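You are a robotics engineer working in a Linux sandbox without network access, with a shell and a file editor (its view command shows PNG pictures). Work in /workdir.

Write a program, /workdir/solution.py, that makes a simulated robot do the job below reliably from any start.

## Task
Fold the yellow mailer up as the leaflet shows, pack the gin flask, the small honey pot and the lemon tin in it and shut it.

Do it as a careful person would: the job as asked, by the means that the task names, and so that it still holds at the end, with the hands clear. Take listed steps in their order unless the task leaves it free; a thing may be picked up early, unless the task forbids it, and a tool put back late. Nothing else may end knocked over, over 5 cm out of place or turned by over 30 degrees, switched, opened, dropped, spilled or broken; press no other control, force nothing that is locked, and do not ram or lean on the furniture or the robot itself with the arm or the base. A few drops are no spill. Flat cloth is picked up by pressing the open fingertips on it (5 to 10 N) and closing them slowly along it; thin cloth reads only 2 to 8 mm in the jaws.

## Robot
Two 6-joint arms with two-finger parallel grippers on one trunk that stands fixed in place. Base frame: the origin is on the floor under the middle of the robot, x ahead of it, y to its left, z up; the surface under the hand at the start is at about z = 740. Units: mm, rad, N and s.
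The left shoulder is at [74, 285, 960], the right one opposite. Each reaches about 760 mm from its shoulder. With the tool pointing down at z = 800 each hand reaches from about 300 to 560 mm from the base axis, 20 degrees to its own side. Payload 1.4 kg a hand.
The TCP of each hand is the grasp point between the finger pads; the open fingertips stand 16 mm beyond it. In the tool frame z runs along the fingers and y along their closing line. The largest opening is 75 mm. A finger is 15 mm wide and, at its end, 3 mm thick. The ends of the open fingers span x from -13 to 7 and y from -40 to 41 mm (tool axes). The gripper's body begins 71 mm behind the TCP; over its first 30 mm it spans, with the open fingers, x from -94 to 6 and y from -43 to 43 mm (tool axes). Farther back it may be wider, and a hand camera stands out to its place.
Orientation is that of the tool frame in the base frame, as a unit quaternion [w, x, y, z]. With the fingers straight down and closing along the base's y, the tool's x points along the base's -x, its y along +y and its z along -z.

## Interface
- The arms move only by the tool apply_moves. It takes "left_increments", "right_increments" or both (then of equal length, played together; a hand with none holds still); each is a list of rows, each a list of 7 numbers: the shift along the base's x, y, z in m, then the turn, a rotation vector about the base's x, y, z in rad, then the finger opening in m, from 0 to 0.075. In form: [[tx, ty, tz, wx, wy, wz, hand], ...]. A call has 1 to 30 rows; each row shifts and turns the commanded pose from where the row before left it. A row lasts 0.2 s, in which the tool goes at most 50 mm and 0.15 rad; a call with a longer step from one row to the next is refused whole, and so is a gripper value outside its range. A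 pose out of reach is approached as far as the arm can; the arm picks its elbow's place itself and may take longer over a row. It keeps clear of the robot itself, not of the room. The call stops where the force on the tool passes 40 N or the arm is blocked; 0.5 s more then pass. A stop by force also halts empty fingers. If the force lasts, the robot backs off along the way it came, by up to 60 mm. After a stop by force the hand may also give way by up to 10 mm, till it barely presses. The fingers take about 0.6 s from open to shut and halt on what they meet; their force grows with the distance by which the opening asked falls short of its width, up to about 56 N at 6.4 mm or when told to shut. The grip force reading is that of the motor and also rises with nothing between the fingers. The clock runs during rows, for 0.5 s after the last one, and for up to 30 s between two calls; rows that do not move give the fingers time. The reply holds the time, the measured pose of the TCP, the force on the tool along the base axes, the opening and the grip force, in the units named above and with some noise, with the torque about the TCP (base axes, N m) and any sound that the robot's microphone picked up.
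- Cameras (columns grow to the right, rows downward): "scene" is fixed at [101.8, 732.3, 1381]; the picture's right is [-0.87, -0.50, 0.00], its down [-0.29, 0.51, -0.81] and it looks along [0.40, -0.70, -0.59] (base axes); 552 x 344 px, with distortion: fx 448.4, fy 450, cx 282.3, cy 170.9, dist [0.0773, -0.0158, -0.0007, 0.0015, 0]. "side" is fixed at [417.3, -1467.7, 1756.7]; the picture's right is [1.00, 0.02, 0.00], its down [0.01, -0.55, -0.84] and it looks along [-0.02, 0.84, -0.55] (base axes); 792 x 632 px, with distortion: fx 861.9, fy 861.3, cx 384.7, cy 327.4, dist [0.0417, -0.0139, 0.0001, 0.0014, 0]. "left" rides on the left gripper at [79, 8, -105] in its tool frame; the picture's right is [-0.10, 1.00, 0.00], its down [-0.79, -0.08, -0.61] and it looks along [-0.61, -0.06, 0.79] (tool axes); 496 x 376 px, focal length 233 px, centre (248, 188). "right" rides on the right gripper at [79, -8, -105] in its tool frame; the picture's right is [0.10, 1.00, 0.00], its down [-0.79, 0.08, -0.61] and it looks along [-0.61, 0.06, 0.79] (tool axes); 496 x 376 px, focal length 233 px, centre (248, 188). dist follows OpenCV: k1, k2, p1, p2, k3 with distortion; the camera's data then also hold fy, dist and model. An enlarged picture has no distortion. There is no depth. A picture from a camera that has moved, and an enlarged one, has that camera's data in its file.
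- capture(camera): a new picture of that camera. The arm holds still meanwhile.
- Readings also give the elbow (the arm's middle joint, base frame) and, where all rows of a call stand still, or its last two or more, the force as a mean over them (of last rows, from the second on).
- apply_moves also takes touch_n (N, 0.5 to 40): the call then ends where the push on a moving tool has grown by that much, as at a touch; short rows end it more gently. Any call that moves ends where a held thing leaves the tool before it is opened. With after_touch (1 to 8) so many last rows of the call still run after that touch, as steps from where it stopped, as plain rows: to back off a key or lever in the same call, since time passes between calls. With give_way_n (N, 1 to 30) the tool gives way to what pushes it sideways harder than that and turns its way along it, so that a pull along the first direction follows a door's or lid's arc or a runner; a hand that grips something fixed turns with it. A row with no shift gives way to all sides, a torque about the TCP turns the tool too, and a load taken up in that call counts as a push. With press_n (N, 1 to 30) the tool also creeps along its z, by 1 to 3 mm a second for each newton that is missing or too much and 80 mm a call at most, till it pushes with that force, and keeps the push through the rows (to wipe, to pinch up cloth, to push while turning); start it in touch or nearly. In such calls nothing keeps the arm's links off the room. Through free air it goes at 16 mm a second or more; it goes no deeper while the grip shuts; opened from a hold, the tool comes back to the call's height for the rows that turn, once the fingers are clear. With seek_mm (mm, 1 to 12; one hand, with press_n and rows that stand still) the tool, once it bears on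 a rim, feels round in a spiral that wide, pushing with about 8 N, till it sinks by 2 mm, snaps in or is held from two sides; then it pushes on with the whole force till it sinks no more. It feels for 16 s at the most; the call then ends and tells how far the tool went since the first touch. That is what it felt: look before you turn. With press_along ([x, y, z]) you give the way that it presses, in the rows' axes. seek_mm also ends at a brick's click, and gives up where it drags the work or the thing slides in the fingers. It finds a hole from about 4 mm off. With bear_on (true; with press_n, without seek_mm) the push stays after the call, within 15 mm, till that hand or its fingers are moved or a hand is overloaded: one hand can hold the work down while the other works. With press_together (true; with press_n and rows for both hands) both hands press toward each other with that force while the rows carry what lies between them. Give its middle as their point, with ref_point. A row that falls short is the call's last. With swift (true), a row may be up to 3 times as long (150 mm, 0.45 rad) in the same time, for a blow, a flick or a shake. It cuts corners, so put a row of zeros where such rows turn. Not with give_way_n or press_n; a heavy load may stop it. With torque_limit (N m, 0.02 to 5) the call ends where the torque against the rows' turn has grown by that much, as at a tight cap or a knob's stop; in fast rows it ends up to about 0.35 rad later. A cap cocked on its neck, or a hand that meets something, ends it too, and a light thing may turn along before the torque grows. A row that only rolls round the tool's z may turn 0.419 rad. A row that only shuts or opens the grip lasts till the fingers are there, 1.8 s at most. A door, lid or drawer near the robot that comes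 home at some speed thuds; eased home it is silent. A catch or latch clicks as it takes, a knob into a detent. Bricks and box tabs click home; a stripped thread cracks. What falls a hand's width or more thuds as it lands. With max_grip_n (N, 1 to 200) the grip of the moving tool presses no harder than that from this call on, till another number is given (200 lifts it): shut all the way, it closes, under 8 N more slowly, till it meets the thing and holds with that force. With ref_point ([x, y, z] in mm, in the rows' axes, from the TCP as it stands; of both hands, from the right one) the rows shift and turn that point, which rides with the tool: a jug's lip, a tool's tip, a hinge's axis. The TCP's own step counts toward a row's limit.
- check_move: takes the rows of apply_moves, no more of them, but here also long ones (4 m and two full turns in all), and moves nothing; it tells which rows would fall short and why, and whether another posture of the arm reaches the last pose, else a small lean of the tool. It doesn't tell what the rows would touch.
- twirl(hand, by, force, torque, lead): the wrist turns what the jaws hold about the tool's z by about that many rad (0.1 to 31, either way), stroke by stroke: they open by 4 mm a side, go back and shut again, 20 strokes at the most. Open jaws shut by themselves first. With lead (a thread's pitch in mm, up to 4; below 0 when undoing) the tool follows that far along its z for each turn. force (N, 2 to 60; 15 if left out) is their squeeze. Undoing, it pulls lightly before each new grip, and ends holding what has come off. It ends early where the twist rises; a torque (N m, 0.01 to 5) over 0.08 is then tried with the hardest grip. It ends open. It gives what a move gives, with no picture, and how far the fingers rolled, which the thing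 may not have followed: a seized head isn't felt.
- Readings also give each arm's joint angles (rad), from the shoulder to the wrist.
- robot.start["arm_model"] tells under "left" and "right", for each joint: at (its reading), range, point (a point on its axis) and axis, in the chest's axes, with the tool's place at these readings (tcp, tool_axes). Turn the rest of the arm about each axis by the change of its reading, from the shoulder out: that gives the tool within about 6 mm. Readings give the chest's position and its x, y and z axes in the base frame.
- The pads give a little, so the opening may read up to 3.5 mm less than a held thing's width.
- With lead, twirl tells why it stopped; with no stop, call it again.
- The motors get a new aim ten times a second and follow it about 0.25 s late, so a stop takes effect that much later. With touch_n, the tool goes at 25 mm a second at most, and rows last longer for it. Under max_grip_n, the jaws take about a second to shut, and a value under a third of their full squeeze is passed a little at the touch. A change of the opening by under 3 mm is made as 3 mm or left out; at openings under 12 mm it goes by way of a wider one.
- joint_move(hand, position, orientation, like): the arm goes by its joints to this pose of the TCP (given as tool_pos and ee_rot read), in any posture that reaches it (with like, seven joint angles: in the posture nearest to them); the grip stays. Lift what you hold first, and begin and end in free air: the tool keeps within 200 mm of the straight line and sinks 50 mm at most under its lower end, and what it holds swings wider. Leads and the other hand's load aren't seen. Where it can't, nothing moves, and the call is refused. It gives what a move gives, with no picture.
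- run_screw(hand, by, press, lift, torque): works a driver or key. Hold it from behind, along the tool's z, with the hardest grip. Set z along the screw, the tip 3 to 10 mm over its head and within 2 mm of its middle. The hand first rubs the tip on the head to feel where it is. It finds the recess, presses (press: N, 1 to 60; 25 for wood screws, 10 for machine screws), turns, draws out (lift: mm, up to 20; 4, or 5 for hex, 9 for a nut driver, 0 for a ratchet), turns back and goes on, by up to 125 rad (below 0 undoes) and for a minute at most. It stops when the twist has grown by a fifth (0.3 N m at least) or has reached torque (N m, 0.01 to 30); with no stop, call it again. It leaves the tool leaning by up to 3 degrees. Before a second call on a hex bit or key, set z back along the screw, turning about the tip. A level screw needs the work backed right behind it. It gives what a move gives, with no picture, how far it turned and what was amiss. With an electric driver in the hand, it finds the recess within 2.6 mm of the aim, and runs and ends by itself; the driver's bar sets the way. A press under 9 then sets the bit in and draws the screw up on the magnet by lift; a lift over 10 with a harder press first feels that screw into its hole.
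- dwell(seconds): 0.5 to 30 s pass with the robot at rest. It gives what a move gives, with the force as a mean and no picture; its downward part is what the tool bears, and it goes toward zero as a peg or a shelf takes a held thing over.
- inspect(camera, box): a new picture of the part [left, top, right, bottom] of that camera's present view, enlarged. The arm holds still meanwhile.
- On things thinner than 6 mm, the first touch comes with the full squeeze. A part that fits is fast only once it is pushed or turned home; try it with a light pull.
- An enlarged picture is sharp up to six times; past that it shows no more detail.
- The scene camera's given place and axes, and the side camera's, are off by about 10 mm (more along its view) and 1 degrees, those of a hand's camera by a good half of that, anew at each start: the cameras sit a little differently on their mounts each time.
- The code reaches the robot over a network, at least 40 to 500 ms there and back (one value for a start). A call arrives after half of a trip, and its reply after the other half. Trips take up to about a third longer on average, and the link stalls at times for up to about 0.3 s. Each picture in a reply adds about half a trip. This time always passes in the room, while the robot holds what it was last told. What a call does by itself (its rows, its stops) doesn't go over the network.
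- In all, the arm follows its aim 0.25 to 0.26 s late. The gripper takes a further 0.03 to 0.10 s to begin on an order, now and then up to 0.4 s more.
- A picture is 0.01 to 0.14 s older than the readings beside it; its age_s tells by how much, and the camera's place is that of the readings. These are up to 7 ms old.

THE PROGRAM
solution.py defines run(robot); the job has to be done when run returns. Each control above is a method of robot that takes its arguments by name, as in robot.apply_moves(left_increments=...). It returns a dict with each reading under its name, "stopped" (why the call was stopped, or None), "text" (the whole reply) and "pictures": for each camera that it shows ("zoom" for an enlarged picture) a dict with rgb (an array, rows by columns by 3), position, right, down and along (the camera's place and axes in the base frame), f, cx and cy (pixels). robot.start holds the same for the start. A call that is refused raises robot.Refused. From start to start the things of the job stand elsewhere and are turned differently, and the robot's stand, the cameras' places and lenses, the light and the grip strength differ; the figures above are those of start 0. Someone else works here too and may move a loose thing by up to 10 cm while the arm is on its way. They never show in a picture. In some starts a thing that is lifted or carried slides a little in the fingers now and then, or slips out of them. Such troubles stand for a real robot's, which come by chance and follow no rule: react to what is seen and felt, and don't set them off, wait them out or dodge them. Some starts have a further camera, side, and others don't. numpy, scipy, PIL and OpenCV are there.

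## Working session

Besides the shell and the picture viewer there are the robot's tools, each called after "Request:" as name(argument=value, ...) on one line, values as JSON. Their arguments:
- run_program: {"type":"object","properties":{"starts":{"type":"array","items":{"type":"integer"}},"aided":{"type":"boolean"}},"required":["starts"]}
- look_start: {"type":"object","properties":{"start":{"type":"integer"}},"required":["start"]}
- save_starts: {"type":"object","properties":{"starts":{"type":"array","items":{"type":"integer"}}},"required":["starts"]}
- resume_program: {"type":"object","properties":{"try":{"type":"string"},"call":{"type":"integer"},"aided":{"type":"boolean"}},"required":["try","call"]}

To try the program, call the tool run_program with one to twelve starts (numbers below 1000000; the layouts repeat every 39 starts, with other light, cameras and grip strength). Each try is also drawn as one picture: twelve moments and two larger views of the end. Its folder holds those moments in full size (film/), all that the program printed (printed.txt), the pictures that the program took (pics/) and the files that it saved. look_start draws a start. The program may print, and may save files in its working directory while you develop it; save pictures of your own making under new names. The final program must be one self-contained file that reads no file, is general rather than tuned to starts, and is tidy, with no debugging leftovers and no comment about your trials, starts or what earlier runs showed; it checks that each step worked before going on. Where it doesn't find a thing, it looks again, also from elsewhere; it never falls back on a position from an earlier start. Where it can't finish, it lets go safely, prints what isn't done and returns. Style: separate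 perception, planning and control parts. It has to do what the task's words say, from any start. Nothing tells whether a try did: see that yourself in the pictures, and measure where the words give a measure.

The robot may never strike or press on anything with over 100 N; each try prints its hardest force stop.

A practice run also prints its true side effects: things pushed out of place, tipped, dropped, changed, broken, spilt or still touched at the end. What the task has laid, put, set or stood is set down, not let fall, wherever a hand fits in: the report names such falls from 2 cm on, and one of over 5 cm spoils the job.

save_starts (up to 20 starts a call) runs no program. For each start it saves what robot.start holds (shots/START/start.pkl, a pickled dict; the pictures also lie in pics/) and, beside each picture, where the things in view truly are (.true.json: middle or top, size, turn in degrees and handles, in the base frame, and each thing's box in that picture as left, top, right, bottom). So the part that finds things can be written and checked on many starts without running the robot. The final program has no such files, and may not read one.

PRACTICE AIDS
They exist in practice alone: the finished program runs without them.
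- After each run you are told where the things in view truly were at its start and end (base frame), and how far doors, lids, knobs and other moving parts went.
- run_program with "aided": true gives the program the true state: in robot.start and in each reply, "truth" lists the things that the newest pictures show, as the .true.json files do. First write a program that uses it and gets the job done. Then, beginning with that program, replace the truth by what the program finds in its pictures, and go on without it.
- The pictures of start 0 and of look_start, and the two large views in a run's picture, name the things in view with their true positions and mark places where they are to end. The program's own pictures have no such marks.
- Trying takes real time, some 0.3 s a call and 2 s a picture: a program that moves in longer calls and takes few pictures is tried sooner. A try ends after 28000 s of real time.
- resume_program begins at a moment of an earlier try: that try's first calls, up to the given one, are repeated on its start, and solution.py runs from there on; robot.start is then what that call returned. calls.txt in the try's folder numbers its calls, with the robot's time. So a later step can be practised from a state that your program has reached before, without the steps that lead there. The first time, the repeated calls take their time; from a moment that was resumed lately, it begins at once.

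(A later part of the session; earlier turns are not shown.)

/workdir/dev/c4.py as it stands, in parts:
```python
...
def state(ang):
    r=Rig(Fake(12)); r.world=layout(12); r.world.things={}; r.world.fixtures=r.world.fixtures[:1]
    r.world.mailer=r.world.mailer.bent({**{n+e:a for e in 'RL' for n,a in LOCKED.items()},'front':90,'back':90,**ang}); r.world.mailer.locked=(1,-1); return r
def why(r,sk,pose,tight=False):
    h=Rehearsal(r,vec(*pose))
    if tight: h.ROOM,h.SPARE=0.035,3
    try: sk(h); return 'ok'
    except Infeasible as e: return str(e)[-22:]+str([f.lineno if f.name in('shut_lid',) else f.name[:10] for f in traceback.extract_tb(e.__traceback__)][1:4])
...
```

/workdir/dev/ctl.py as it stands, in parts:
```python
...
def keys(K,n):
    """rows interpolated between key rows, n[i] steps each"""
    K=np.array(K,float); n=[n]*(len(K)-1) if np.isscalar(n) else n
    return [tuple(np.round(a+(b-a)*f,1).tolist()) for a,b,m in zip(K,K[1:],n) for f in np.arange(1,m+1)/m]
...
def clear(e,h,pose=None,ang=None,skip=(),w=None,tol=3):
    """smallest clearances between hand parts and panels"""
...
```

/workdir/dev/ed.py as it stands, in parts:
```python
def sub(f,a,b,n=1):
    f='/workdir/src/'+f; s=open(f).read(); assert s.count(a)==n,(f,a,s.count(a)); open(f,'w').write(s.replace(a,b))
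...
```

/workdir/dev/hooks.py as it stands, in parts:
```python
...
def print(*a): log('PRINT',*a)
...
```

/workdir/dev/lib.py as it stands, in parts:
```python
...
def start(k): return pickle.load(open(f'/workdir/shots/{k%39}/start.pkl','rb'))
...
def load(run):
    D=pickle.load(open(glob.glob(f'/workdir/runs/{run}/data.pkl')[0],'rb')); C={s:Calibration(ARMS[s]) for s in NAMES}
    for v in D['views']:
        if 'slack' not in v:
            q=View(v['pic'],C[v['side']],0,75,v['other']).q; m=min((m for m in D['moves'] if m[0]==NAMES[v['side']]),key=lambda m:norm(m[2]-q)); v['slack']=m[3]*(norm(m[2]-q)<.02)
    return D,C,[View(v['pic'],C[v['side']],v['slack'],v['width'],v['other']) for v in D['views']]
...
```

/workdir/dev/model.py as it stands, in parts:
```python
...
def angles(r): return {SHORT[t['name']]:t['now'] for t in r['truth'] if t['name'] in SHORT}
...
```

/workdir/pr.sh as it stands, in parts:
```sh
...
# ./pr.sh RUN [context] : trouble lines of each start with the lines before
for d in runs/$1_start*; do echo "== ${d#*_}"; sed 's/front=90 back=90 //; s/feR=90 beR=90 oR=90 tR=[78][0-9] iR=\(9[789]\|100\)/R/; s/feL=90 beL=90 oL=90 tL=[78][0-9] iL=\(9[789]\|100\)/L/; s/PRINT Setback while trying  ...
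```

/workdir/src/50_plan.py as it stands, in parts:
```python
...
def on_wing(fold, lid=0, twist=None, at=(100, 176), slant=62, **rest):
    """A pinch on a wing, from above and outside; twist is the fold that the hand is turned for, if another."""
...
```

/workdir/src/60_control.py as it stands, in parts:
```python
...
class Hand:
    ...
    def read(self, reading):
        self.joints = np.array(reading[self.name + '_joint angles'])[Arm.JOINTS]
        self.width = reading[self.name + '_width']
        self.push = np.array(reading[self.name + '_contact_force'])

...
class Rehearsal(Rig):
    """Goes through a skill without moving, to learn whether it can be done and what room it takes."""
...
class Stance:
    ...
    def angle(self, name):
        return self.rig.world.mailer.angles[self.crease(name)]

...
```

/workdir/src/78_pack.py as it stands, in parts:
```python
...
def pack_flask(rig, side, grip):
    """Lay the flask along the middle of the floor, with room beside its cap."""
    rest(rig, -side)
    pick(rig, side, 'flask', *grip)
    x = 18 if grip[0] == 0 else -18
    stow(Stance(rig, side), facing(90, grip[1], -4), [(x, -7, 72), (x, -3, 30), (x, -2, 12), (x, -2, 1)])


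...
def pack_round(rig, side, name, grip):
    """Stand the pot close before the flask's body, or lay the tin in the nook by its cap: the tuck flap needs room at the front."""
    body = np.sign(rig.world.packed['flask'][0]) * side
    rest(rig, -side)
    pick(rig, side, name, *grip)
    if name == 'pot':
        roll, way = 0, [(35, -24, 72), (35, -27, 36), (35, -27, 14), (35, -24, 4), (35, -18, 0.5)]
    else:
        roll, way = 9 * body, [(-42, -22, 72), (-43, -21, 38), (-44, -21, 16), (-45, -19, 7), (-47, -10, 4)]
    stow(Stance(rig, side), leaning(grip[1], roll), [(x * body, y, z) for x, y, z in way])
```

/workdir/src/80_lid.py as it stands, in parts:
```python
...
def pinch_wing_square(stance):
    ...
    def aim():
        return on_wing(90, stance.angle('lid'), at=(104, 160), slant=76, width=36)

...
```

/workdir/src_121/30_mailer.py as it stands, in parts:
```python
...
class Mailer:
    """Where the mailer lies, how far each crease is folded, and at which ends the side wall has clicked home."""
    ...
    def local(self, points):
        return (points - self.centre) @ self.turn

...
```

```bash
cd /workdir; sed -n 1,112p src/20_arm.py | grep -n "LOW\|HIGH\|room\|def " ; python3 - <<'E'
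exec(open('/workdir/dev/lib.py').read())
R=[]
for f in glob.glob('/workdir/runs/129_*/data.pkl')+glob.glob('/workdir/runs/124_*/data.pkl'):
    for n,k,free,c,j,push,tq,F,lag,who in pickle.load(open(f,'rb'))['cmd']: R.append((f[14:25],n,k,free,c,j,lag,who))
J=np.array([r[5] for r in R]); C=np.array([r[4] for r in R]); print(J.min(0).round(2).tolist(),J.max(0).round(2).tolist())
print(start(0)['arm_model']['right']['joints'][0].keys() if 'joints' in start(0)['arm_model']['right'] else start(0)['arm_model']['right'].keys())
for r in sorted(R,key=lambda r:-r[4][3])[:14]: print(r[0],r[1],r[2],r[7][:8],np.round(r[5],2).tolist(),np.round((r[4]-r[5])*1000).astype(int).tolist(),r[6].round().tolist())
print()
for r in sorted(R,key=lambda r:r[5][2])[:8]: print(r[0],r[1],r[2],r[7][:8],np.round(r[5],2).tolist(),np.round((r[4]-r[5])*1000).astype(int).tolist(),r[6].round().tolist())
E
```

```text
11:def hull_spheres():
37:    LOW = vec(-2.583, -1.536, 0.035, -1.536, 0.035, -2.059)
38:    HIGH = vec(3.019, 2.059, 3.054, 1.536, 3.107, 2.059)
42:    def __init__(self, side):
51:    def chain(self, q):
57:        def link(length, angle):
72:    def pose(self, q):
75:    def solve(self, place, turn):
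90:        room = np.minimum(q - self.LOW, self.HIGH - q).min(-1)
91:        return q, np.minimum(np.minimum(room, 3 * (0.99 - stretch)), np.sin(q[..., 4]) - 0.15)
93:    def levers(self, q, point=None):
98:    def spheres(self, q, width):
[-0.81, -0.48, 0.24, -1.25, 0.34, -1.97] [1.28, 1.37, 3.0, 1.51, 2.68, 2.04]
dict_keys(['at', 'range', 'point', 'axis', 'slides', 'tcp', 'tool_axes'])
129_start54 749 1 grip_tuc [0.51, 1.18, 0.34, 1.46, 0.94, -0.97] [-4, 3, 41, 60, 7, -18] [-23.0, -10.0, -2.0]
124_start1/ 254 1 relay [0.45, 1.02, 1.02, 1.48, 1.41, 0.38] [-6, -4, 3, -3, 6, -5] [2.0, 1.0, 3.0]
129_start54 708 1 grip_tuc [0.52, 1.17, 0.35, 1.46, 0.96, -1.02] [-5, -4, 82, 18, 39, -25] [-21.0, -7.0, 3.0]
124_start26 239 1 relay [0.44, 1.02, 1.02, 1.46, 1.39, 0.44] [-2, 9, -12, 13, 8, -7] [-1.0, 1.0, 2.0]
129_start54 709 1 let_go [0.51, 1.18, 0.3, 1.46, 0.94, -1.01] [-5, -5, 45, 0, 13, -12] [-4.0, -5.0, -7.0]
129_start54 711 1 let_go [0.51, 1.23, 0.24, 1.51, 0.93, -1.01] [-5, -50, 108, -50, 28, -14] [2.0, -5.0, -1.0]
129_start54 748 1 grip_tuc [0.52, 1.07, 0.53, 1.44, 0.94, -0.96] [-8, 43, -40, 21, 18, -25] [0.0, -1.0, -1.0]
124_start1/ 421 1 sweep_co [0.26, 0.3, 1.7, 1.45, 1.6, -0.2] [7, 9, -7, 8, -5, -10] [-0.0, -0.0, 0.0]
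124_start1/ 413 1 sweep_co [0.14, 0.31, 1.69, 1.45, 1.52, 0.12] [-6, 7, -2, 7, 8, 3] [-1.0, -1.0, -0.0]
124_start1/ 492 1 sweep_co [0.26, 0.3, 1.7, 1.45, 1.6, -0.2] [9, 8, -8, 7, -8, -6] [-0.0, 1.0, 0.0]
124_start1/ 464 1 sweep_co [0.26, 0.3, 1.7, 1.45, 1.6, -0.2] [4, 14, -13, 9, -6, -9] [1.0, -0.0, -0.0]
124_start1/ 484 1 sweep_co [0.14, 0.3, 1.7, 1.44, 1.52, 0.12] [-5, 13, -12, 10, 6, 5] [0.0, 0.0, -0.0]
124_start1/ 456 1 sweep_co [0.14, 0.3, 1.7, 1.45, 1.52, 0.11] [-2, 7, -5, 8, 7, 10] [-1.0, 1.0, 0.0]
129_start50 426 1 sweep_co [0.11, 0.29, 1.71, 1.44, 1.49, 0.11] [-4, 14, -21, 16, 7, 2] [-0.0, 1.0, -0.0]

129_start54 711 1 let_go [0.51, 1.23, 0.24, 1.51, 0.93, -1.01] [-5, -50, 108, -50, 28, -14] [2.0, -5.0, -1.0]
129_start54 709 1 let_go [0.51, 1.18, 0.3, 1.46, 0.94, -1.01] [-5, -5, 45, 0, 13, -12] [-4.0, -5.0, -7.0]
129_start54 749 1 grip_tuc [0.51, 1.18, 0.34, 1.46, 0.94, -0.97] [-4, 3, 41, 60, 7, -18] [-23.0, -10.0, -2.0]
129_start54 708 1 grip_tuc [0.52, 1.17, 0.35, 1.46, 0.96, -1.02] [-5, -4, 82, 18, 39, -25] [-21.0, -7.0, 3.0]
129_start45 233 1 pinch_ea [0.42, 1.25, 0.45, 1.39, 1.54, 0.15] [3, -28, 63, -27, 5, 0] [-4.0, -3.0, -6.0]
129_start45 234 1 pinch_ea [0.42, 1.26, 0.46, 1.39, 1.54, 0.15] [0, -26, 37, -19, 6, 0] [-2.0, -1.0, -2.0]
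124_start4/ 145 -1 crease_e [0.51, 1.37, 0.48, 1.21, 1.42, 0.47] [5, 65, 18, -34, 41, -2] [2.0, -1.0, -4.0]
124_start4/ 144 -1 crease_e [0.51, 1.37, 0.48, 1.21, 1.41, 0.47] [5, 35, -3, -24, 20, 2] [2.0, 0.0, -5.0]
```

```bash
cd /workdir; for d in runs/129_start* runs/124_start*; do echo -n "${d#*_start} "; grep "STOCK.*flask\[\|DO pack_flask" $d/log.txt | sed 's/.*DO pack_flask \(s=[-1]*\) g=\[ *\([0-9]*\).*/\1,\2/; s/.*flask\[ *\([-0-9]*\)\. *\([-0-9]*\)\..*\]y\([-0-9]*\).*/\1,\2/' | uniq | head -9 | tr '\n' ' '; grep "STOCK.*tin\[" $d/log.txt | tail -1 | sed 's/.*pot\[ *\([-0-9]*\)\. *\([-0-9]*\)\..*tin\[ *\([-0-9]*\)\. *\([-0-9]*\)\..*/| p\1,\2 t\3,\4/'; done; echo; for s in 44 45 53 55 56 59; do echo -n "$s: "; grep "^  \. .*lower_li" runs/129_start$s/log.txt | sed 's/.*lag \([-0-9,]*\) w\([0-9]*\)[.0-9]*/\1/; s/box [-0-9,]*//; s/back=91//' | tr -s ' ' | tr '\n' '|'; echo; done
```

```text
44 s=-1,180 12,-3 14,22 14,21 12,24 12,25 13,25 13,24 15,21 | p37,-28 t-46,-20
45 s=-1,180 14,-3 16,22 16,21 17,26 16,26 16,24 17,22 18,21 | p38,-27 t-48,-21
46 s=-1,0 -21,-2 -21,23 49 s=-1,0 -20,-2 -17,22 -17,24 -18,24 -18,25 -19,26 -18,25 -18,23 | p-37,-25 t45,-24
50 s=-1,0 -22,-2 -21,23 -21,22 -22,24 -29,25 -29,23 -28,21 -27,22 | p-36,-26 t47,-15
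52 s=-1,0 -21,-1 -20,22 -21,22 -21,24 -28,24 -29,24 -26,24 -26,23 | p-38,-24 t47,-16
53 s=-1,0 -18,-0 -14,22 -16,22 -15,24 -14,26 -15,25 -15,22 -16,22 | p-37,-25 t45,-23
54 s=-1,180 13,-3 12,-2 13,22 14,22 13,26 12,25 12,24 13,23 | p38,-24 t-44,-21
55 s=-1,180 9,-2 9,22 9,21 9,23 13,26 13,25 15,24 | p35,-24 t-47,-18
56 s=-1,180 7,-2 7,23 6,22 6,23 11,25 11,24 10,23 11,23 | p37,-26 t-49,-21
57 59 s=-1,180 13,-3 13,18 13,19 13,22 14,26 14,25 15,24 14,21 | p38,-27 t-48,-21
1 s=-1,0 -23,-1 -20,25 -22,24 -22,26 -30,26 -29,25 -30,25 -28,25 | p-29,-23 t47,-16
19 s=-1,0 -23,0 -24,22 -23,20 -25,26 -30,25 -30,26 -29,26 -28,24 | p-37,-23 t46,-17
2 s=-1,0 -23,-1 -23,23 -24,22 -24,25 -31,25 -30,25 -27,25 -26,25 | p-35,-24 t48,-19
23 s=-1,180 15,-1 16,-1 15,24 16,25 15,24 15,23 15,21 15,20 | p36,-27 t-46,-24
26 s=-1,180 11,-3 11,-2 13,23 15,23 15,24 16,25 17,25 17,23 | p37,-29 t-48,-23
4 s=-1,0 -21,-2 -19,22 -19,20 -19,22 -29,23 -28,23 -29,23 -28,20 | p-37,-28 t49,-16
8 s=-1,0 -22,-2 -21,25 -22,25 -31,25 -30,25 -29,24 -28,24 -28,23 | p-38,-25 t48,-18
9 s=-1,180 12,-2 12,-3 12,21 13,22 12,24 11,26 12,26 11,24 | p40,-28 t-45,-23

44: 3,-2,-2 lid=15 tuck=123|2,-5,-5 lid=23 tuck=126|2,-3,-6 lid=36|2,-1,-7 lid=46|1,-1,-3 lid=60|2,1,-2 lid=72|
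45: -1,-2,-3 lid=16 tuck=120|-1,-1,-4 lid=29|-1,1,-4 lid=42|-2,2,-3 lid=52|-2,4,-2 lid=63|-3,4,-2 lid=72|
53: 1,1,-3 lid=15 tuck=119|1,1,-3 lid=27 tuck=123|1,1,-5 lid=39|1,2,-5 lid=50|2,3,-1 lid=63|1,3,-0 lid=72|
55: -0,-1,-3 lid=16 tuck=121|0,-7,-6 lid=23 tuck=127|-1,-4,-7 lid=35|-1,-3,-7 lid=45|-0,-1,-6 lid=58|-1,-0,-5 lid=68|
56: 1,1,-1 lid=16 tuck=119|1,2,-2 lid=30|1,3,-3 lid=42|1,2,-3 lid=50 tuck=126|2,2,-3 lid=61|1,2,-2 lid=71|
59: 0,-1,-0 lid=13 tuck=126|0,-10,-7 lid=18 tuck=132|1,-8,-10 lid=29|2,-5,-10 lid=42 wR=88|1,-3,-6 lid=56 tuck=134|2,-2,-7 lid=68|
```

```bash
cd /workdir; python3 - <<'E'
exec(open('/workdir/dev/ed.py').read())
sub('78_pack.py',"x = 18 if grip[0] == 0 else -18","x = 10 if grip[0] == 0 else -19")
sub('78_pack.py',"(-45, -19, 7), (-47, -10, 4)]","(-45, -19, 7), (-47, -14, 4)]")
sub('80_lid.py',"on_wing(90, stance.angle('lid'), at=(104, 160)","on_wing(92.5, stance.angle('lid'), at=(104, 160)")
E
cat dev/c5.py | head -30; sed -n 75,92p src/20_arm.py
```

```text
exec(open('/workdir/dev/c4.py').read().split("if __name__=='__main__':\n  r=")[0])
r=state({'wingR':92,'wingL':92,'tuck':44})
for pose in (390,0,-90),(402,0,-90),(420,0,-90),(412,-10,-107),(400,0,-100):
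  print(pose)
  for slant in 20,32,45: print('  ',slant,[why(r,partial(shut_lid,side=1,slant=slant,tilt=t),pose) for t in (0,10,20)])
    def solve(self, place, turn):
        """Joint angles for these poses, and how far (rad) the worst joint is inside its range."""
        wrist = place - turn @ self.HAND - self.foot
        heading = np.arctan2(wrist[..., 1], wrist[..., 0])
        m = spin(Z, -heading) @ turn @ self.flange.T
        pitch = np.arctan2(self.side * m[..., 0, 1], self.side * m[..., 2, 1])
        roll = np.arctan2(self.side * m[..., 1, 0], -self.side * m[..., 1, 2])
        out = norm(wrist[..., :2]) - 20 - self.WRIST * np.sin(pitch)
        up = wrist[..., 2] - self.WRIST * np.cos(pitch)
        stretch = (out ** 2 + up ** 2 - self.UPPER ** 2 - self.FORE ** 2) / (2 * self.UPPER * self.FORE)
        bend = np.arccos(np.clip(stretch, -1, 1))
        lean = np.arctan2(out, up) - np.arctan2(self.FORE * np.sin(bend), self.UPPER + self.FORE * np.cos(bend))
        nod = (pitch - lean - bend - self.BEND + np.pi) % (2 * np.pi) - np.pi
        q = np.stack([self.side * heading, lean, bend + self.BEND, nod,
                      np.arccos(np.clip(m[..., 1, 1], -1, 1)), roll], -1)
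        room = np.minimum(q - self.LOW, self.HIGH - q).min(-1)
        return q, np.minimum(np.minimum(room, 3 * (0.99 - stretch)), np.sin(q[..., 4]) - 0.15)
```

```bash
cd /workdir; sed -n 1,22p dev/c4.py | cut -c1-220; sed -n 33,41p src/20_arm.py; cat > dev/c6.py <<'E'
exec(open('/workdir/dev/c4.py').read().split("if __name__=='__main__':\n  r=")[0])
r=state({'wingR':92,'wingL':92,'tuck':34})
Q=[]; _p=Rehearsal.play
def play(s,plans,*a):
    if 1 in plans and not a[2]: Q.append(plans[1][0])
    _p(s,plans,*a)
Rehearsal.play=play
for x in 380,388,396,404,412:
  o=[]
  for slant,tilt in (32,14),(32,7),(42,14),(42,7),(24,7):
    Q.clear(); w=why(r,partial(shut_lid,side=1,slant=slant,tilt=tilt),(x,0,-90)); q=np.vstack(Q) if Q else np.zeros((1,6)); o.append(f'{w[:26]} {q[:,2].min():.2f} {q[:,3].max():.2f}')
  print(x,o)
E
OMP_NUM_THREADS=1 python3 dev/c6.py
```

```text
exec(open('/workdir/dev/sim.py').read().split("if __name__")[0])
def state(ang):
    r=Rig(Fake(12)); r.world=layout(12); r.world.things={}; r.world.fixtures=r.world.fixtures[:1]
    r.world.mailer=r.world.mailer.bent({**{n+e:a for e in 'RL' for n,a in LOCKED.items()},'front':90,'back':90,**ang}); r.world.mailer.locked=(1,-1); return r
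def why(r,sk,pose,tight=False):
    h=Rehearsal(r,vec(*pose))
    if tight: h.ROOM,h.SPARE=0.035,3
    try: sk(h); return 'ok'
    except Infeasible as e: return str(e)[-22:]+str([f.lineno if f.name in('shut_lid',) else f.name[:10] for f in traceback.extract_tb(e.__traceback__)][1:4])
if __name__=='__main__':
  r=state({'wingR':43,'wingL':43,'tuck':44})
  for pose in (391,0,-90),(400,0,-90),(410,0,-90),(420,0,-90):
    print(pose,[why(r,partial(fold_wing,side=s),pose) for s in (1,-1)],why(r,partial(twist_wings),pose),why(r,partial(twist_tuck,side=1),pose))

class Arm:
    """Closed-form kinematics of one arm. Poses are those of the point between the fingertips."""
    JOINTS = [0, 1, 3, 4, 5, 6]
    LOW = vec(-2.583, -1.536, 0.035, -1.536, 0.035, -2.059)
    HIGH = vec(3.019, 2.059, 3.054, 1.536, 3.107, 2.059)
    UPPER, FORE, BEND, WRIST = 264.0, np.hypot(60, 245), np.arctan2(60, 245), 74.0
    HAND = vec(44, 0, 166.35 + TIP)

380 [' left hand has no room[241 2.57 -0.90', ' left hand has no room[241 2.57 -0.90', ' left hand has no room[241 2.57 -0.90', ' left hand has no room[241 2.57 -0.90', ' left hand has no room[241 2.57 -0.90']
388 [' left hand has no room[241 2.55 -0.92', ' left hand has no room[241 2.55 -0.92', ' left hand has no room[241 2.55 -0.92', ' left hand has no room[241 2.55 -0.92', ' left hand has no room[241 2.55 -0.92']
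396 ['ok 0.90 1.24', 'ok 1.05 1.09', 'ok 1.17 1.01', 'ok 1.27 0.88', 'ight hand cannot reach[241 2.53 -0.93']
404 ['ok 0.81 1.29', 'ok 0.98 1.12', 'ok 1.11 1.04', 'ok 1.22 0.91', 'ight hand cannot reach[241 2.50 -0.95']
412 ['ok 0.71 1.34', 'ok 0.91 1.16', 'ok 1.04 1.08', 'ok 1.16 0.94', 'ight hand cannot reach[241 2.48 -0.96']
```

```bash
cd /workdir; cat dev/sim.py; grep "DO \|PRINT\|SURVEY" runs/129_start46/log.txt | cut -c1-110 | awk 'NR<=1 || NR>=16' | head -24
```

```text
# offline planning check: the whole job on perfect rehearsal rigs
exec(open('/workdir/dev/lib.py').read())
import traceback
class Dry(Rehearsal):
    def __init__(s,rig): s.world,s.hands,s.heard,s.trace=rig.world,rig.hands,'',[]; s.rows=0; s.tries=rig.tries
    route=Rig.route
    def travel(s,*a): Rig.travel(s,*a)
    def play(s,plans,*a): Rehearsal.play(s,plans,*a); s.rows+=len(list(plans.values())[0][0])+a[1]+3
def describe(k): return k.func.__name__+' '+' '.join(f'{a[0]}={np.round(b[-1]) if a=="poses" else np.round([b.x,b.y]) if a=="target" else b}' for a,b in k.keywords.items())
def layout(k):
    W=pickle.load(open('/workdir/dev/worlds.pkl','rb'))[k]; T=truths(k); m=T['yellow mailer']
    w=World(Mailer(*m['centre'][:2],m['yaw']),{n:Thing(n,*T[t]['centre'][:2],T[t]['yaw']+90) for n,t in TN.items()},counter=W[0])
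    w.fixtures=[Block('wall',vec(w.counter[1]+100,0,TABLE),vec(100,1000,600)),leaflet_block(*W[1])]; return w
def dry(k,verbose=True):
    r=Rig(Fake(k)); r.world=layout(k); r=Dry(r); out=[]; t0=time.time()
    for s in NAMES: r.hands[s].goal=resting(s); r.hands[s].q=ARMS[s].solve(resting(s).place,resting(s).turn)[0]
    for i in range(60):
        for s in NAMES: step_back(r,s)
        w=next_work(r)
        if not w: break
        t=time.time()
        try: sk=plan(r,w); out.append(describe(sk)+' %.1fs'%(time.time()-t)); sk(r)
        except Setback as e: out.append('FAIL '+w.name+' '+str(e)+str([(f.name,f.lineno) for f in traceback.extract_tb(e.__traceback__)][1:])); break
    print(k,'rows',r.rows,'cpu %.0f'%(time.time()-t0),'n',len(out),'slides',sum('slide' in o for o in out),'parks',sum('park' in o for o in out),r.world.mailer.pose,out[-1] if 'FAIL' in out[-1] else '')
    if verbose: print('\n'.join('   '+o for o in out))
    return r
if __name__=='__main__':
    for k in map(int,sys.argv[2:]): dry(k,sys.argv[1]=='v')
43 SURVEY [515.5 -81.7 146.4] [ 245.  788. -606.  546.] [array([582.1, 126.6])] flask:[469. 210.]e4 pot:[ 622.
556 DO slide_by_side s=1 e=1 p=46 p=[395.   0. 315.] 0.2s
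588 DO pack_flask s=-1 g=[ 0 10] 0.1s
622 DO make_room s=-1 p=10 0.0s
PRINT Setback while trying to pack the pot: no way was found to pack the pot.
PRINT Setback while trying to pack the pot: no way was found to pack the pot.
PRINT Setback while trying to pack the pot: no way was found to pack the pot.
PRINT Setback while trying to pack the pot: no way was found to pack the pot.
```

```bash
cd /workdir; grep -A14 "DO lock_second" runs/129_start57/log.txt | sed 's/feR=90 beR=90 oR=90 tR=[78][0-9] iR=[0-9]*/R/; s/np.float64//g' | cut -c1-170 | head -24; sed -n '/^def roll_side/,$p' src/76_walls.py
```

```text
482 DO lock_second_side s=-1 0.2s
  509 v98 look roll_side l q0.55/192 d[0.2 0.1 0.3] tip[0. 0. 0.] err[-0.3 -2.5 -1.1] oL=30/19 tL=46/24 iL=5/61
PRINT Setback while trying to lock the second side: the tabs did not click.
   at ['lock_second_side:2212', 'roll_side:2163', 'require:1636'] front=90 back=87 R feL=91 beL=87 oL=15 tL=30 iL=68
 554 v100 STOCK q0.85 [404.  -9. -91.] err[-1.1 -1.6  0.4] feL=35/91 tL=19/27 iL=0/65 | front=90 back=88 R feL=91 beL=87 oL=15 tL=27 iL=65 
554 DO lock_second_side s=-1 0.1s
567 STOP in row 1 (left hand): the force on the tool passed its limit at 40  [] roll_side:2155<lock_second_side:2212
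PRINT Setback while trying to lock the second side: stopped in row 1 (left hand): the force on the tool passed its limit at 40 N.
   at ['lock_second_side:2212', 'roll_side:2155', 'settle:1593', 'move:1488'] front=90 back=88 R feL=91 beL=87 oL=15 tL=27 iL=65
 579 v104 STOCK q0.98 [406.  -7. -91.] err[-1.7 -1.8  0.4] feL=33/91 tL=87/27 iL=2/65 | front=90 back=88 R feL=91 beL=87 oL=15 tL=27 iL=65 
END calls 579 cpu 29 clock None
def roll_side(worker):
    """With a finger on either side, roll the inner wall over the ears and squeeze it home."""
    def inside(*shape):
        return on_inner_wall(*shape, 2.5)[0]

    def lead(*shape, **rest):
        return astride_wall(inside(*shape, 34) + (48, 0, -34), inside(*shape, 34), **rest)

    def shape():
        return vec(*map(worker.angle, ('outer', 'top', 'inner')))

    worker.approach(lambda: lead(*shape() - (10, 8, 4)).moved(30 * Z), dict(outer=7, top=9, inner=7), 1, exact=False)
    worker.move(lead(*shape() - (10, 8, 4)), free=True)
    worker.rig.settle(worker.side)
    worker.move(*[lead(*key, force=(-1, 0, -1)) for key in between([shape(), (88, 80, max(6, shape()[2]))], [3])], step=6)
    rolling = [(30, 85, 6, 35), (30, 95, 12, 36), (28, 97, 25, 38), (26, 97, 40, 40), (22, 95, 58, 43)]
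    worker.move(*[astride_wall((95, 0, height), inside(90, *key), force=(-1, 0, -2)) for height, *key in rolling
                  if key[1] >= min(shape()[2], 58)], step=6)
    worker.expect(LOCKED)
    worker.rig.heard = ''
    worker.rig.require(norm(worker.lag()) < 20, 'the inner wall did not roll over')
    worker.rig.require(any(squeeze_side(worker) for _ in range(3)), 'the tabs did not click')
    mailer = worker.rig.world.mailer
    worker.rig.expect(replace(mailer, locked=(*mailer.locked, worker.end)))
    worker.move(Goal((90, -10, 45), facing(0, 30), 26), Goal((90, -10, 78)))


def squeeze_side(worker):
    """Squeeze the two walls together and bear down on them; tells whether the tabs clicked."""
    def clicked():
        return worker.rig.confirm('click' in worker.rig.heard)

    worker.move(outer_tip_at((97, 0, 18), -5, 26, force=NO_FORCE), hold=2, max_grip_n=200)
    worker.move(outer_tip_at((97, 0, 18), -5, 14), hold=1)
    worker.move(Goal(width=0), hold=3)
    worker.move(Goal(width=0), hold=3, max_grip_n=10)
    for weight in (8, 13, 17, 21):
        if not clicked():
            worker.move(Goal(force=-weight * Z), hold=1)
    worker.move(Goal(force=NO_FORCE), max_grip_n=200)
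    worker.move(Goal(width=26), hold=3)
    return clicked()


def pinch_side(holder, pitch=46):
    holder.approach(lambda: Goal((90, -12, 36), facing(0, pitch), 30).back(45))
    holder.move(Goal((90, -12, 36)), step=12)
    holder.pinch(6, 12, 'a side wall')


def lock_first_side(rig, side, strokes, slant):
    worker, holder = Stance(rig, side), Stance(rig, -side)
    stand_walls(worker, holder, strokes, slant)
    if worker.angle('outer') < 25:
        crease_side(worker)
    roll_side(worker)
    holder.move(holder.now.swung(vec(90, 54, 0), Z, -SPLAY - 3, force=NO_FORCE), step=5)
    holder.expect({'back ear': 90})
    holder.release(18, 48)


def lock_second_side(rig, side):
    worker, holder = Stance(rig, side), Stance(rig, -side)
    pinch_side(holder)
    holder.move(Goal(force=-5 * Z))
    if worker.angle('outer') < 25:
        worker.approach(lambda: Goal((115, -20, 60), leaning(25, 35), 0), shift=1.5, exact=False)
        pokes = [(x, y, 28) for y in (-20, 18) for x in (110, 80, 110)]
        worker.move(*map(Goal, pokes), Goal((125, 0, 60)), step=12)
        crease_side(worker)
    roll_side(worker)
    holder.release(30, 50)


def slide_by_side(rig, side, end, pitch, poses):
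    stance = Stance(rig, side, end)
    rest(rig, -side)
    pinch_side(stance, pitch)
    drag(stance, poses)
    stance.release(30, 45)
```

```bash
cd /workdir; sed -n '/^def crease_side/,/^def roll_side/p' src/76_walls.py; sed -n '/^def on_inner_wall/,/^def on_wing/p' src/50_plan.py | head -16; sed -n '/^def doubts/,$p' src/42_track.py; python3 dev/show.py 129_start57 m1.5 98 103; python3 - <<'E'
exec(open('/workdir/dev/lib.py').read())
for run in sorted(glob.glob('/workdir/runs/12[49]_*')):
    D=pickle.load(open(run+'/data.pkl','rb'))
    o=[]
    for v in D['views']:
        if v['who'].startswith('approach') and 'roll_side' in v['who']:
            e='R' if v['side']==1 else 'L'; o.append([round(v['T'][3][n+e]) for n in('outer','top','inner')])
    print(run[-6:].split('t')[-1],o,end=' ')
E
```

```text
def crease_side(worker):
    """Stand the outer wall up and bend its top over, from under the inner wall; let it spring back."""
    def step(outer, top, inner, radius, roll):
        place, direction = on_inner_wall(outer, top, inner, radius)
        return outer_tip_at(place, roll, 44), direction

    worker.approach(lambda: outer_tip_at((232, 0, 34), 42, 44), shift=1.5, exact=False)
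    worker.move(outer_tip_at((226, 0, 5), 42, 44), free=True)
    worker.rig.settle(worker.side)
    worker.move(outer_tip_at((208, 0, 5), 42, 44), step(0, 14, 0, 42, 42)[0], step=6)
    rising = [(0, 14, 0, 42, 42), (10, 36, 3, 39, 42), (45, 42, 6, 36, 35), (90, 48, 8, 36, 25), (92, 92, 10, 36, 15)]
    worker.follow([step(*key) for key in between(rising, (1, 2, 2, 2))], 0.3)
    falling = between([(92, 90, 10, 36, 15), (42, 35, 0, 36, 35)], [6])
    worker.move(*[step(*key)[0] for key in falling], Goal(force=NO_FORCE), step=15)
    worker.move(worker.now.back(45))
    worker.expect({'outer': 46, 'top': 45, 'inner': 3})


def roll_side(worker):
def on_inner_wall(outer, top, inner, radius, gap=CARD / 2):
    return outside_of('innerR', {'outerR': outer, 'topR': top, 'innerR': inner}, (158.2 + radius, 0), gap)


def outer_tip_at(place, roll, width, **rest):
    """The outer finger's lowest corner at a place beside the middle of a side wall."""
    return Goal(np.asarray(place) - 4 * Y, leaning(35, roll), width, at=(5, -width / 2, 0), **rest)


def astride_wall(outer, inner, **rest):
    """The outer fingertip at one place and the inner one at another."""
    span = inner - np.asarray(outer)
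    return outer_tip_at(outer, bearing(-span[0], span[2]), norm(span), **rest)



def doubts(mailer, shift=3., crease=3.):
    """How far the pose and the folded creases may be from where they are thought to be."""
    raised, held = mailer.angles['back'] > 20, mailer.held()
    creases = {name: crease if abs(angle) > 3 else crease / 3 for name, angle in mailer.angles.items()
               if name not in held and (abs(angle) > 3 or raised and 'lid' in lineage(name))}
    return dict(x=shift, y=shift, yaw=shift / 2, **creases)


def explained(mailer, options, views):
    """For each set of crease angles, how much yellow (mm2) it explains, less the rest that it would cover."""
    moved = np.array([any(name in lineage(panel) for name in options[0]) for panel in PANELS])
    shapes = [list(itertools.compress(mailer.bent(option).outlines(), moved)) for option in options]
    still = list(itertools.compress(mailer.outlines(), ~moved))
    total = np.zeros(len(options))
    for view in views:
        evidence = view.evidence * (1 - view.silhouette(still)) * (view.depth(mailer.centre) / view.focal) ** 2
        total += [evidence[view.silhouette(shape) > 0].sum() for shape in shapes]
    return total


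def rethink(mailer, views):
    """Refold, crease by crease, whatever the views clearly show to stand otherwise."""
    def best(options):
        changes = np.array([max(abs(angle - mailer.angles[name]) for name, angle in option.items()) for option in options])
        return mailer.bent(options[np.argmax(explained(mailer, options, views) - np.minimum(15 * changes, 150) - 2 * changes)])

    for name in CREASES:
        if name.startswith('outer') and name not in mailer.held():
            chain = [name, 'top' + name[-1], 'inner' + name[-1]]
            shapes = [[mailer.angles[link] for link in chain], (0, 0, 0), (0, 16, 0), (45, 45, 0), (50, 55, 57), (90, 81, 99)]
            mailer = best([dict(zip(chain, shape)) for shape in shapes])
        if name == 'lid' and len(mailer.locked) == 2:
            pairs = [(mailer.angles['lid'], mailer.angles['tuck']), *itertools.product(range(0, 91, 10), range(0, 111, 22))]
            mailer = best([{'lid': lid, 'tuck': tuck} for lid, tuck in pairs])
        if name not in mailer.held():
            most = 110 if 'ear' in name or 'wing' in name or name == 'tuck' else 95
            mailer = best([{name: angle} for angle in (mailer.angles[name], *range(0, most + 1, 9))])
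    return mailer.bent(mailer.held())


def reconstruct(mailer, views):
    """The mailer's pose and all its creases, from views of the whole of it; gives the fit."""
    fit = Fit(mailer, doubts(mailer, 7, 7), views, wobble=2)
    if fit.quality < 0.55:
        moved, _ = search_mailer(mailer, views, (130, 130, 45))
        fit = max(fit, Fit(moved, doubts(moved, 7, 7), views, wobble=2), key=lambda each: each.found)
    for _ in range(2):
        refolded = rethink(fit.mailer, views)
        if refolded.angles == fit.mailer.angles:
            break
        fit = Fit(refolded, doubts(refolded, 4, 5), views, wobble=2)
    return fit
1 [] 19 [] 2 [] 23 [] 26 [] 4 [] 8 [] 9 [] 44 [] 45 [] 46 [] 49 [] 50 [] 52 [] 53 [] 54 [] 55 [] 56 [] 57 [] 59 [] 
```

View /workdir/v/a.png

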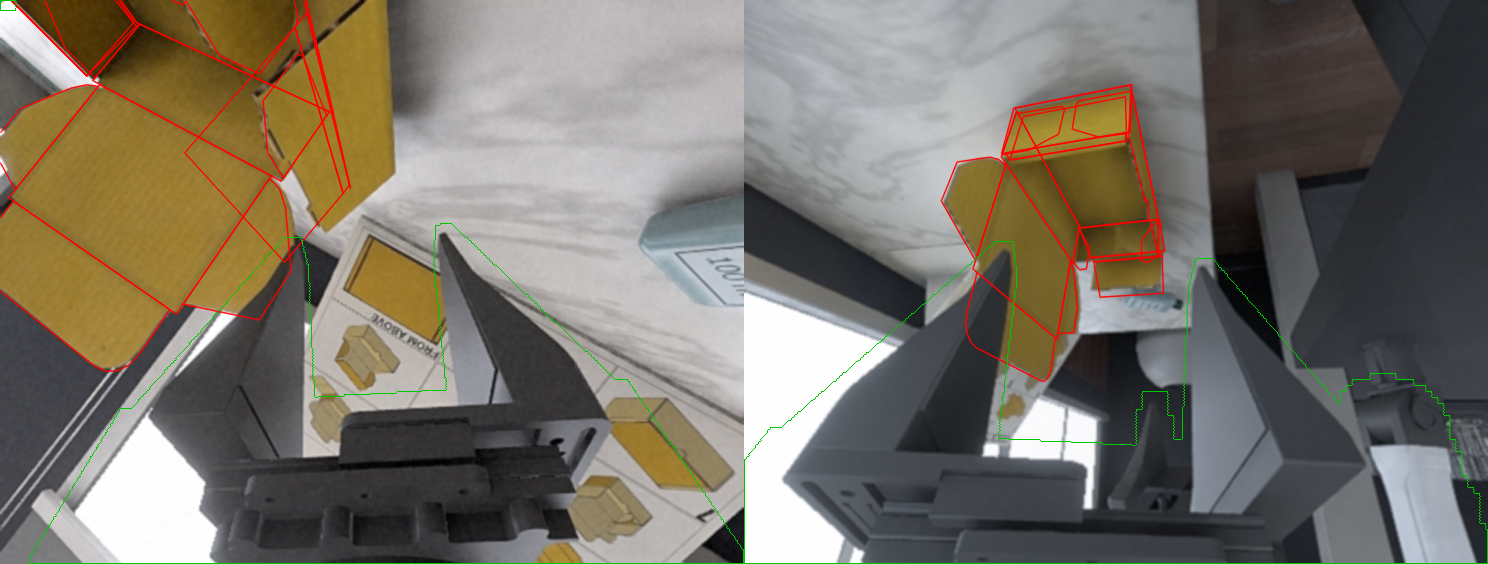

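```bash
cd /workdir; python3 - <<'E'
exec(open('/workdir/dev/lib.py').read())
for run in sorted(glob.glob('/workdir/runs/12[49]_*')):
    D=pickle.load(open(run+'/data.pkl','rb'))
    o=[]
    for v in D['views']:
        if 'roll_side' in v['who'] and v['T']:
            e='R' if v['side']==1 else 'L'; o.append(e+','.join(str(round(v['T'][3][n+e])) for n in('outer','top','inner')))
    print(run[-6:].split('t')[-1],*o,end=' | ')
print()
for run in ('129_start57','129_start56','129_start53'):
    D=pickle.load(open(f'/workdir/runs/{run}/data.pkl','rb')); v=[v for v in D['views'] if 'roll_side' in v['who']][1]; M=Mailer(*v['M']); T=Mailer(*v['T'])
    print(run,M.local(T.centre)[:2],[ (round(v['T'][3][n+'L'])) for v in D['views'] if 'crease_side' in v['who'] and v['side']==-1 for n in ('outer','top','inner')])
    for n,k,free,c,j,push,tq,f,lag,who in D['cmd']:
        if v['n']-13<=n<v['n']-1 and k==v['side']: print('  ',n,who[:6],'F',*np.round(f@M.turn,1)[::2],'lag',*np.round(lag@M.turn).astype(int),end=';')
    print()
E
```

```text
1 R47,46,9 L46,47,5 | 19 R48,47,4 L46,48,1 | 2 R47,49,5 L46,48,5 | 23 L48,47,4 R48,35,20 | 26 R48,47,6 L46,42,11 | 4 R48,48,5 L47,46,5 | 8 R48,47,5 L47,49,4 | 9 R48,46,4 L45,48,6 | 44 R46,41,18 L47,49,4 | 45 R47,48,6 L45,47,4 | 46 R48,48,6 L48,48,3 | 49 R48,48,5 L46,48,4 | 50 R46,43,13 L47,48,3 | 52 R48,49,2 L48,48,6 | 53 R49,46,5 L48,47,6 | 54 L48,48,5 R48,48,5 | 55 R48,40,14 L48,47,6 | 56 R47,48,5 L47,46,7 | 57 L48,35,17 L0,26,49 R50,46,2 L19,24,61 L15,27,65 | 59 L47,48,5 R47,48,4 | 
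129_start57 [5.1 2.9] [0, 15, 2, 12, 18, 54]
   388 stand_ F 0.0 0.0 lag 2 2 4;   390 stand_ F 0.0 0.0 lag 1 2 0;   391 stand_ F 0.0 0.0 lag -1 0 0;   392 stand_ F 0.0 0.0 lag 0 0 0;   393 stand_ F 0.0 0.0 lag 0 -1 -1;   394 stand_ F 0.0 0.0 lag -1 -2 -3;   397 stand_ F 0.0 0.0 lag 0 0 -1;   398 stand_ F 0.0 0.0 lag 1 -3 -2;
129_start56 [2.8 3.4] [0, 16, 4]
   286 crease F 0.0 0.0 lag -1 0 0;   288 crease F 0.0 0.0 lag 2 2 1;   288 crease F 0.0 0.0 lag 2 2 1;   289 crease F 0.2 0.2 lag 2 -2 -1;   290 crease F 0.4 0.2 lag 5 -1 3;   291 crease F 1.3 -0.1 lag 1 -1 -2;   292 crease F 1.4 -0.8 lag 2 0 1;   293 crease F 1.0 -1.5 lag 5 0 3;   294 crease F 0.3 -1.8 lag 7 -1 3;   295 crease F -0.4 -1.4 lag 3 -2 0;   296 crease F 0.0 0.0 lag 3 2 4;   297 crease F 0.0 0.0 lag 2 -4 -3;
129_start53 [-0.2  2.5] [0, 15, 4]
   411 crease F 0.0 0.0 lag 2 -2 0;   412 crease F 0.0 0.0 lag 1 -1 0;   413 crease F 0.0 0.0 lag 0 1 1;   414 crease F 0.2 0.2 lag 2 0 1;   415 crease F 0.5 0.2 lag 3 0 1;   416 crease F 1.0 -0.1 lag 0 0 -1;   417 crease F 1.0 -0.5 lag 0 0 0;   418 crease F 0.6 -0.9 lag 5 0 2;   419 crease F 0.2 -1.4 lag 7 -1 1;   420 crease F -0.4 -1.5 lag 2 -1 1;   421 crease F 0.0 0.0 lag 2 2 4;   422 crease F 0.0 0.0 lag 0 0 -1;
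```

```bash
cd /workdir; sed 's/front=90 back=90 //; s/np.float64//g; s/PRINT Setback while trying to/!/' runs/129_start57/log.txt | grep -A14 "DO lock_first" | head -15 | cut -c1-190; python3 - <<'E'
exec(open('/workdir/dev/lib.py').read())
D=pickle.load(open(f'/workdir/runs/129_start57/data.pkl','rb')); v=[v for v in D['views'] if 'roll_side' in v['who']][0]; M=Mailer(*v['M']); T=Mailer(*v['T'])
print(v['n'],M.local(T.centre)[:2],[round(M.angles[n+'L']) for n in ('outer','top','inner')])
for n,k,free,c,j,push,tq,f,lag,who in D['cmd']:
    if v['n']-14<=n<v['n']+12 and k==v['side']: print(n,who[:4],'F',*np.round(f@M.turn,1)[::2],'lag',*np.round(lag@M.turn).astype(int),end='; ')
E
```

```text
263 DO lock_first_side s=-1 s=[(44, 26), (48, 60), (52, 90)] s=25 0.5s
323 STOP in row 2 (left hand): the held thing left the tool; the commanded p [] squeeze_side:2175<roll_side:2163<lock_first_side:2197
344 STOP in row 2 (left hand): the held thing left the tool; the commanded p [] squeeze_side:2175<roll_side:2163<lock_first_side:2197
353 STOP  ["(row 1: the arm can't take that pose from this posture; short by 0.0 mm and 0.052 rad)"] squeeze_side:2182<roll_side:2163<lock_first_side:2197
! lock the first side: the tabs did not click.
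   at ['lock_first_side:2197', 'roll_side:2163', 'require:1636'] front=85 back=91 feR=88 beR=80 tR=18 feL=90 beL=90 oL=90 tL=64 iL=105
 365 v77 STOCK q0.96 [395. -14. -99.] err[ 0.2 -1.4 -0.1] feL=85/77 tL=57/43 iL=96/59 | front=58 back=59 feR=89 beR=79 tR=18 feL=77 beL=78 oL=52 tL=43 iL=59 
365 DO slide_by_ear s=1 e=1 f=1 w=-1 p=10 p=[410.   0. -90.] 0.2s
 380 v81 STOCK q0.96 [408.  -3. -90.] err[ 0.1 -1.4  0.1] beR=74/79 feL=83/77 iL=96/59 | front=49 back=47 feR=90 beR=79 tR=18 feL=77 beL=78 oL=52 tL=43 iL=59 
380 DO lock_first_side s=-1 s=[(45, 43), (52, 90)] s=25 0.1s
  401 v85 look roll_side l q0.42/113 d[ 1.2 -0.5 -0.2] tip[0. 0. 0.] err[-3.9 -3.4 -0.5] beL=78/88 oL=48/-0 tL=48/26 iL=96/49
! lock the first side: the inner wall did not roll over.
   at ['lock_first_side:2197', 'roll_side:2162', 'require:1636'] front=87 back=91 feR=90 beR=82 tR=18 feL=89 beL=89 oL=12 tL=18 iL=54
 419 v87 STOCK q0.96 [406.  -7. -88.] err[-0.7 -1.2  0.1] feR=89/96 beR=75/83 tL=73/19 iL=0/54 | front=49 back=46 feR=96 beR=83 tR=18 feL=97 beL=89 oL=12 tL=19 iL=54 
419 DO lock_first_side s=1 s=[(45, 43), (52, 90)] s=25 0.3s
316 [0.9 0.4] [46, 45, 3]
302 crea F 0.0 0.0 lag -1 0 1; 304 crea F 0.0 0.0 lag 0 1 1; 305 crea F 0.0 0.0 lag 1 1 2; 306 crea F 0.2 0.2 lag 0 -1 2; 307 crea F 0.5 0.2 lag 3 -1 2; 308 crea F 1.0 -0.1 lag 2 -1 -1; 309 crea F 1.2 -0.7 lag 1 0 0; 310 crea F 0.8 -1.2 lag 8 -1 4; 311 crea F 0.3 -1.8 lag 9 -1 1; 312 crea F -0.5 -2.0 lag 2 -2 -1; 313 crea F 0.0 0.0 lag 1 4 5; 314 crea F 0.0 0.0 lag 0 -1 1; 315 roll F 0.0 0.0 lag 0 1 1; 317 roll F 0.0 0.0 lag 0 2 2; 318 roll F 0.0 0.0 lag -1 1 2; 319 roll F 0.0 0.0 lag 0 0 1; 320 roll F 1.0 -1.0 lag -3 4 0; 321 roll F 1.0 -2.0 lag 1 -1 -4; 322 sque F 0.0 0.0 lag 0 -3 -6; 324 sque F 0.0 0.0 lag 1 -5 -4; 324 sque F 0.0 0.0 lag 1 -5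 -4; 325 sque F 0.0 0.0 lag 1 -5 -4; 326 sque F 0.0 0.0 lag 1 -6 -5; 327 sque F 0.0 -8.0 lag 1 -4 -2; 
```

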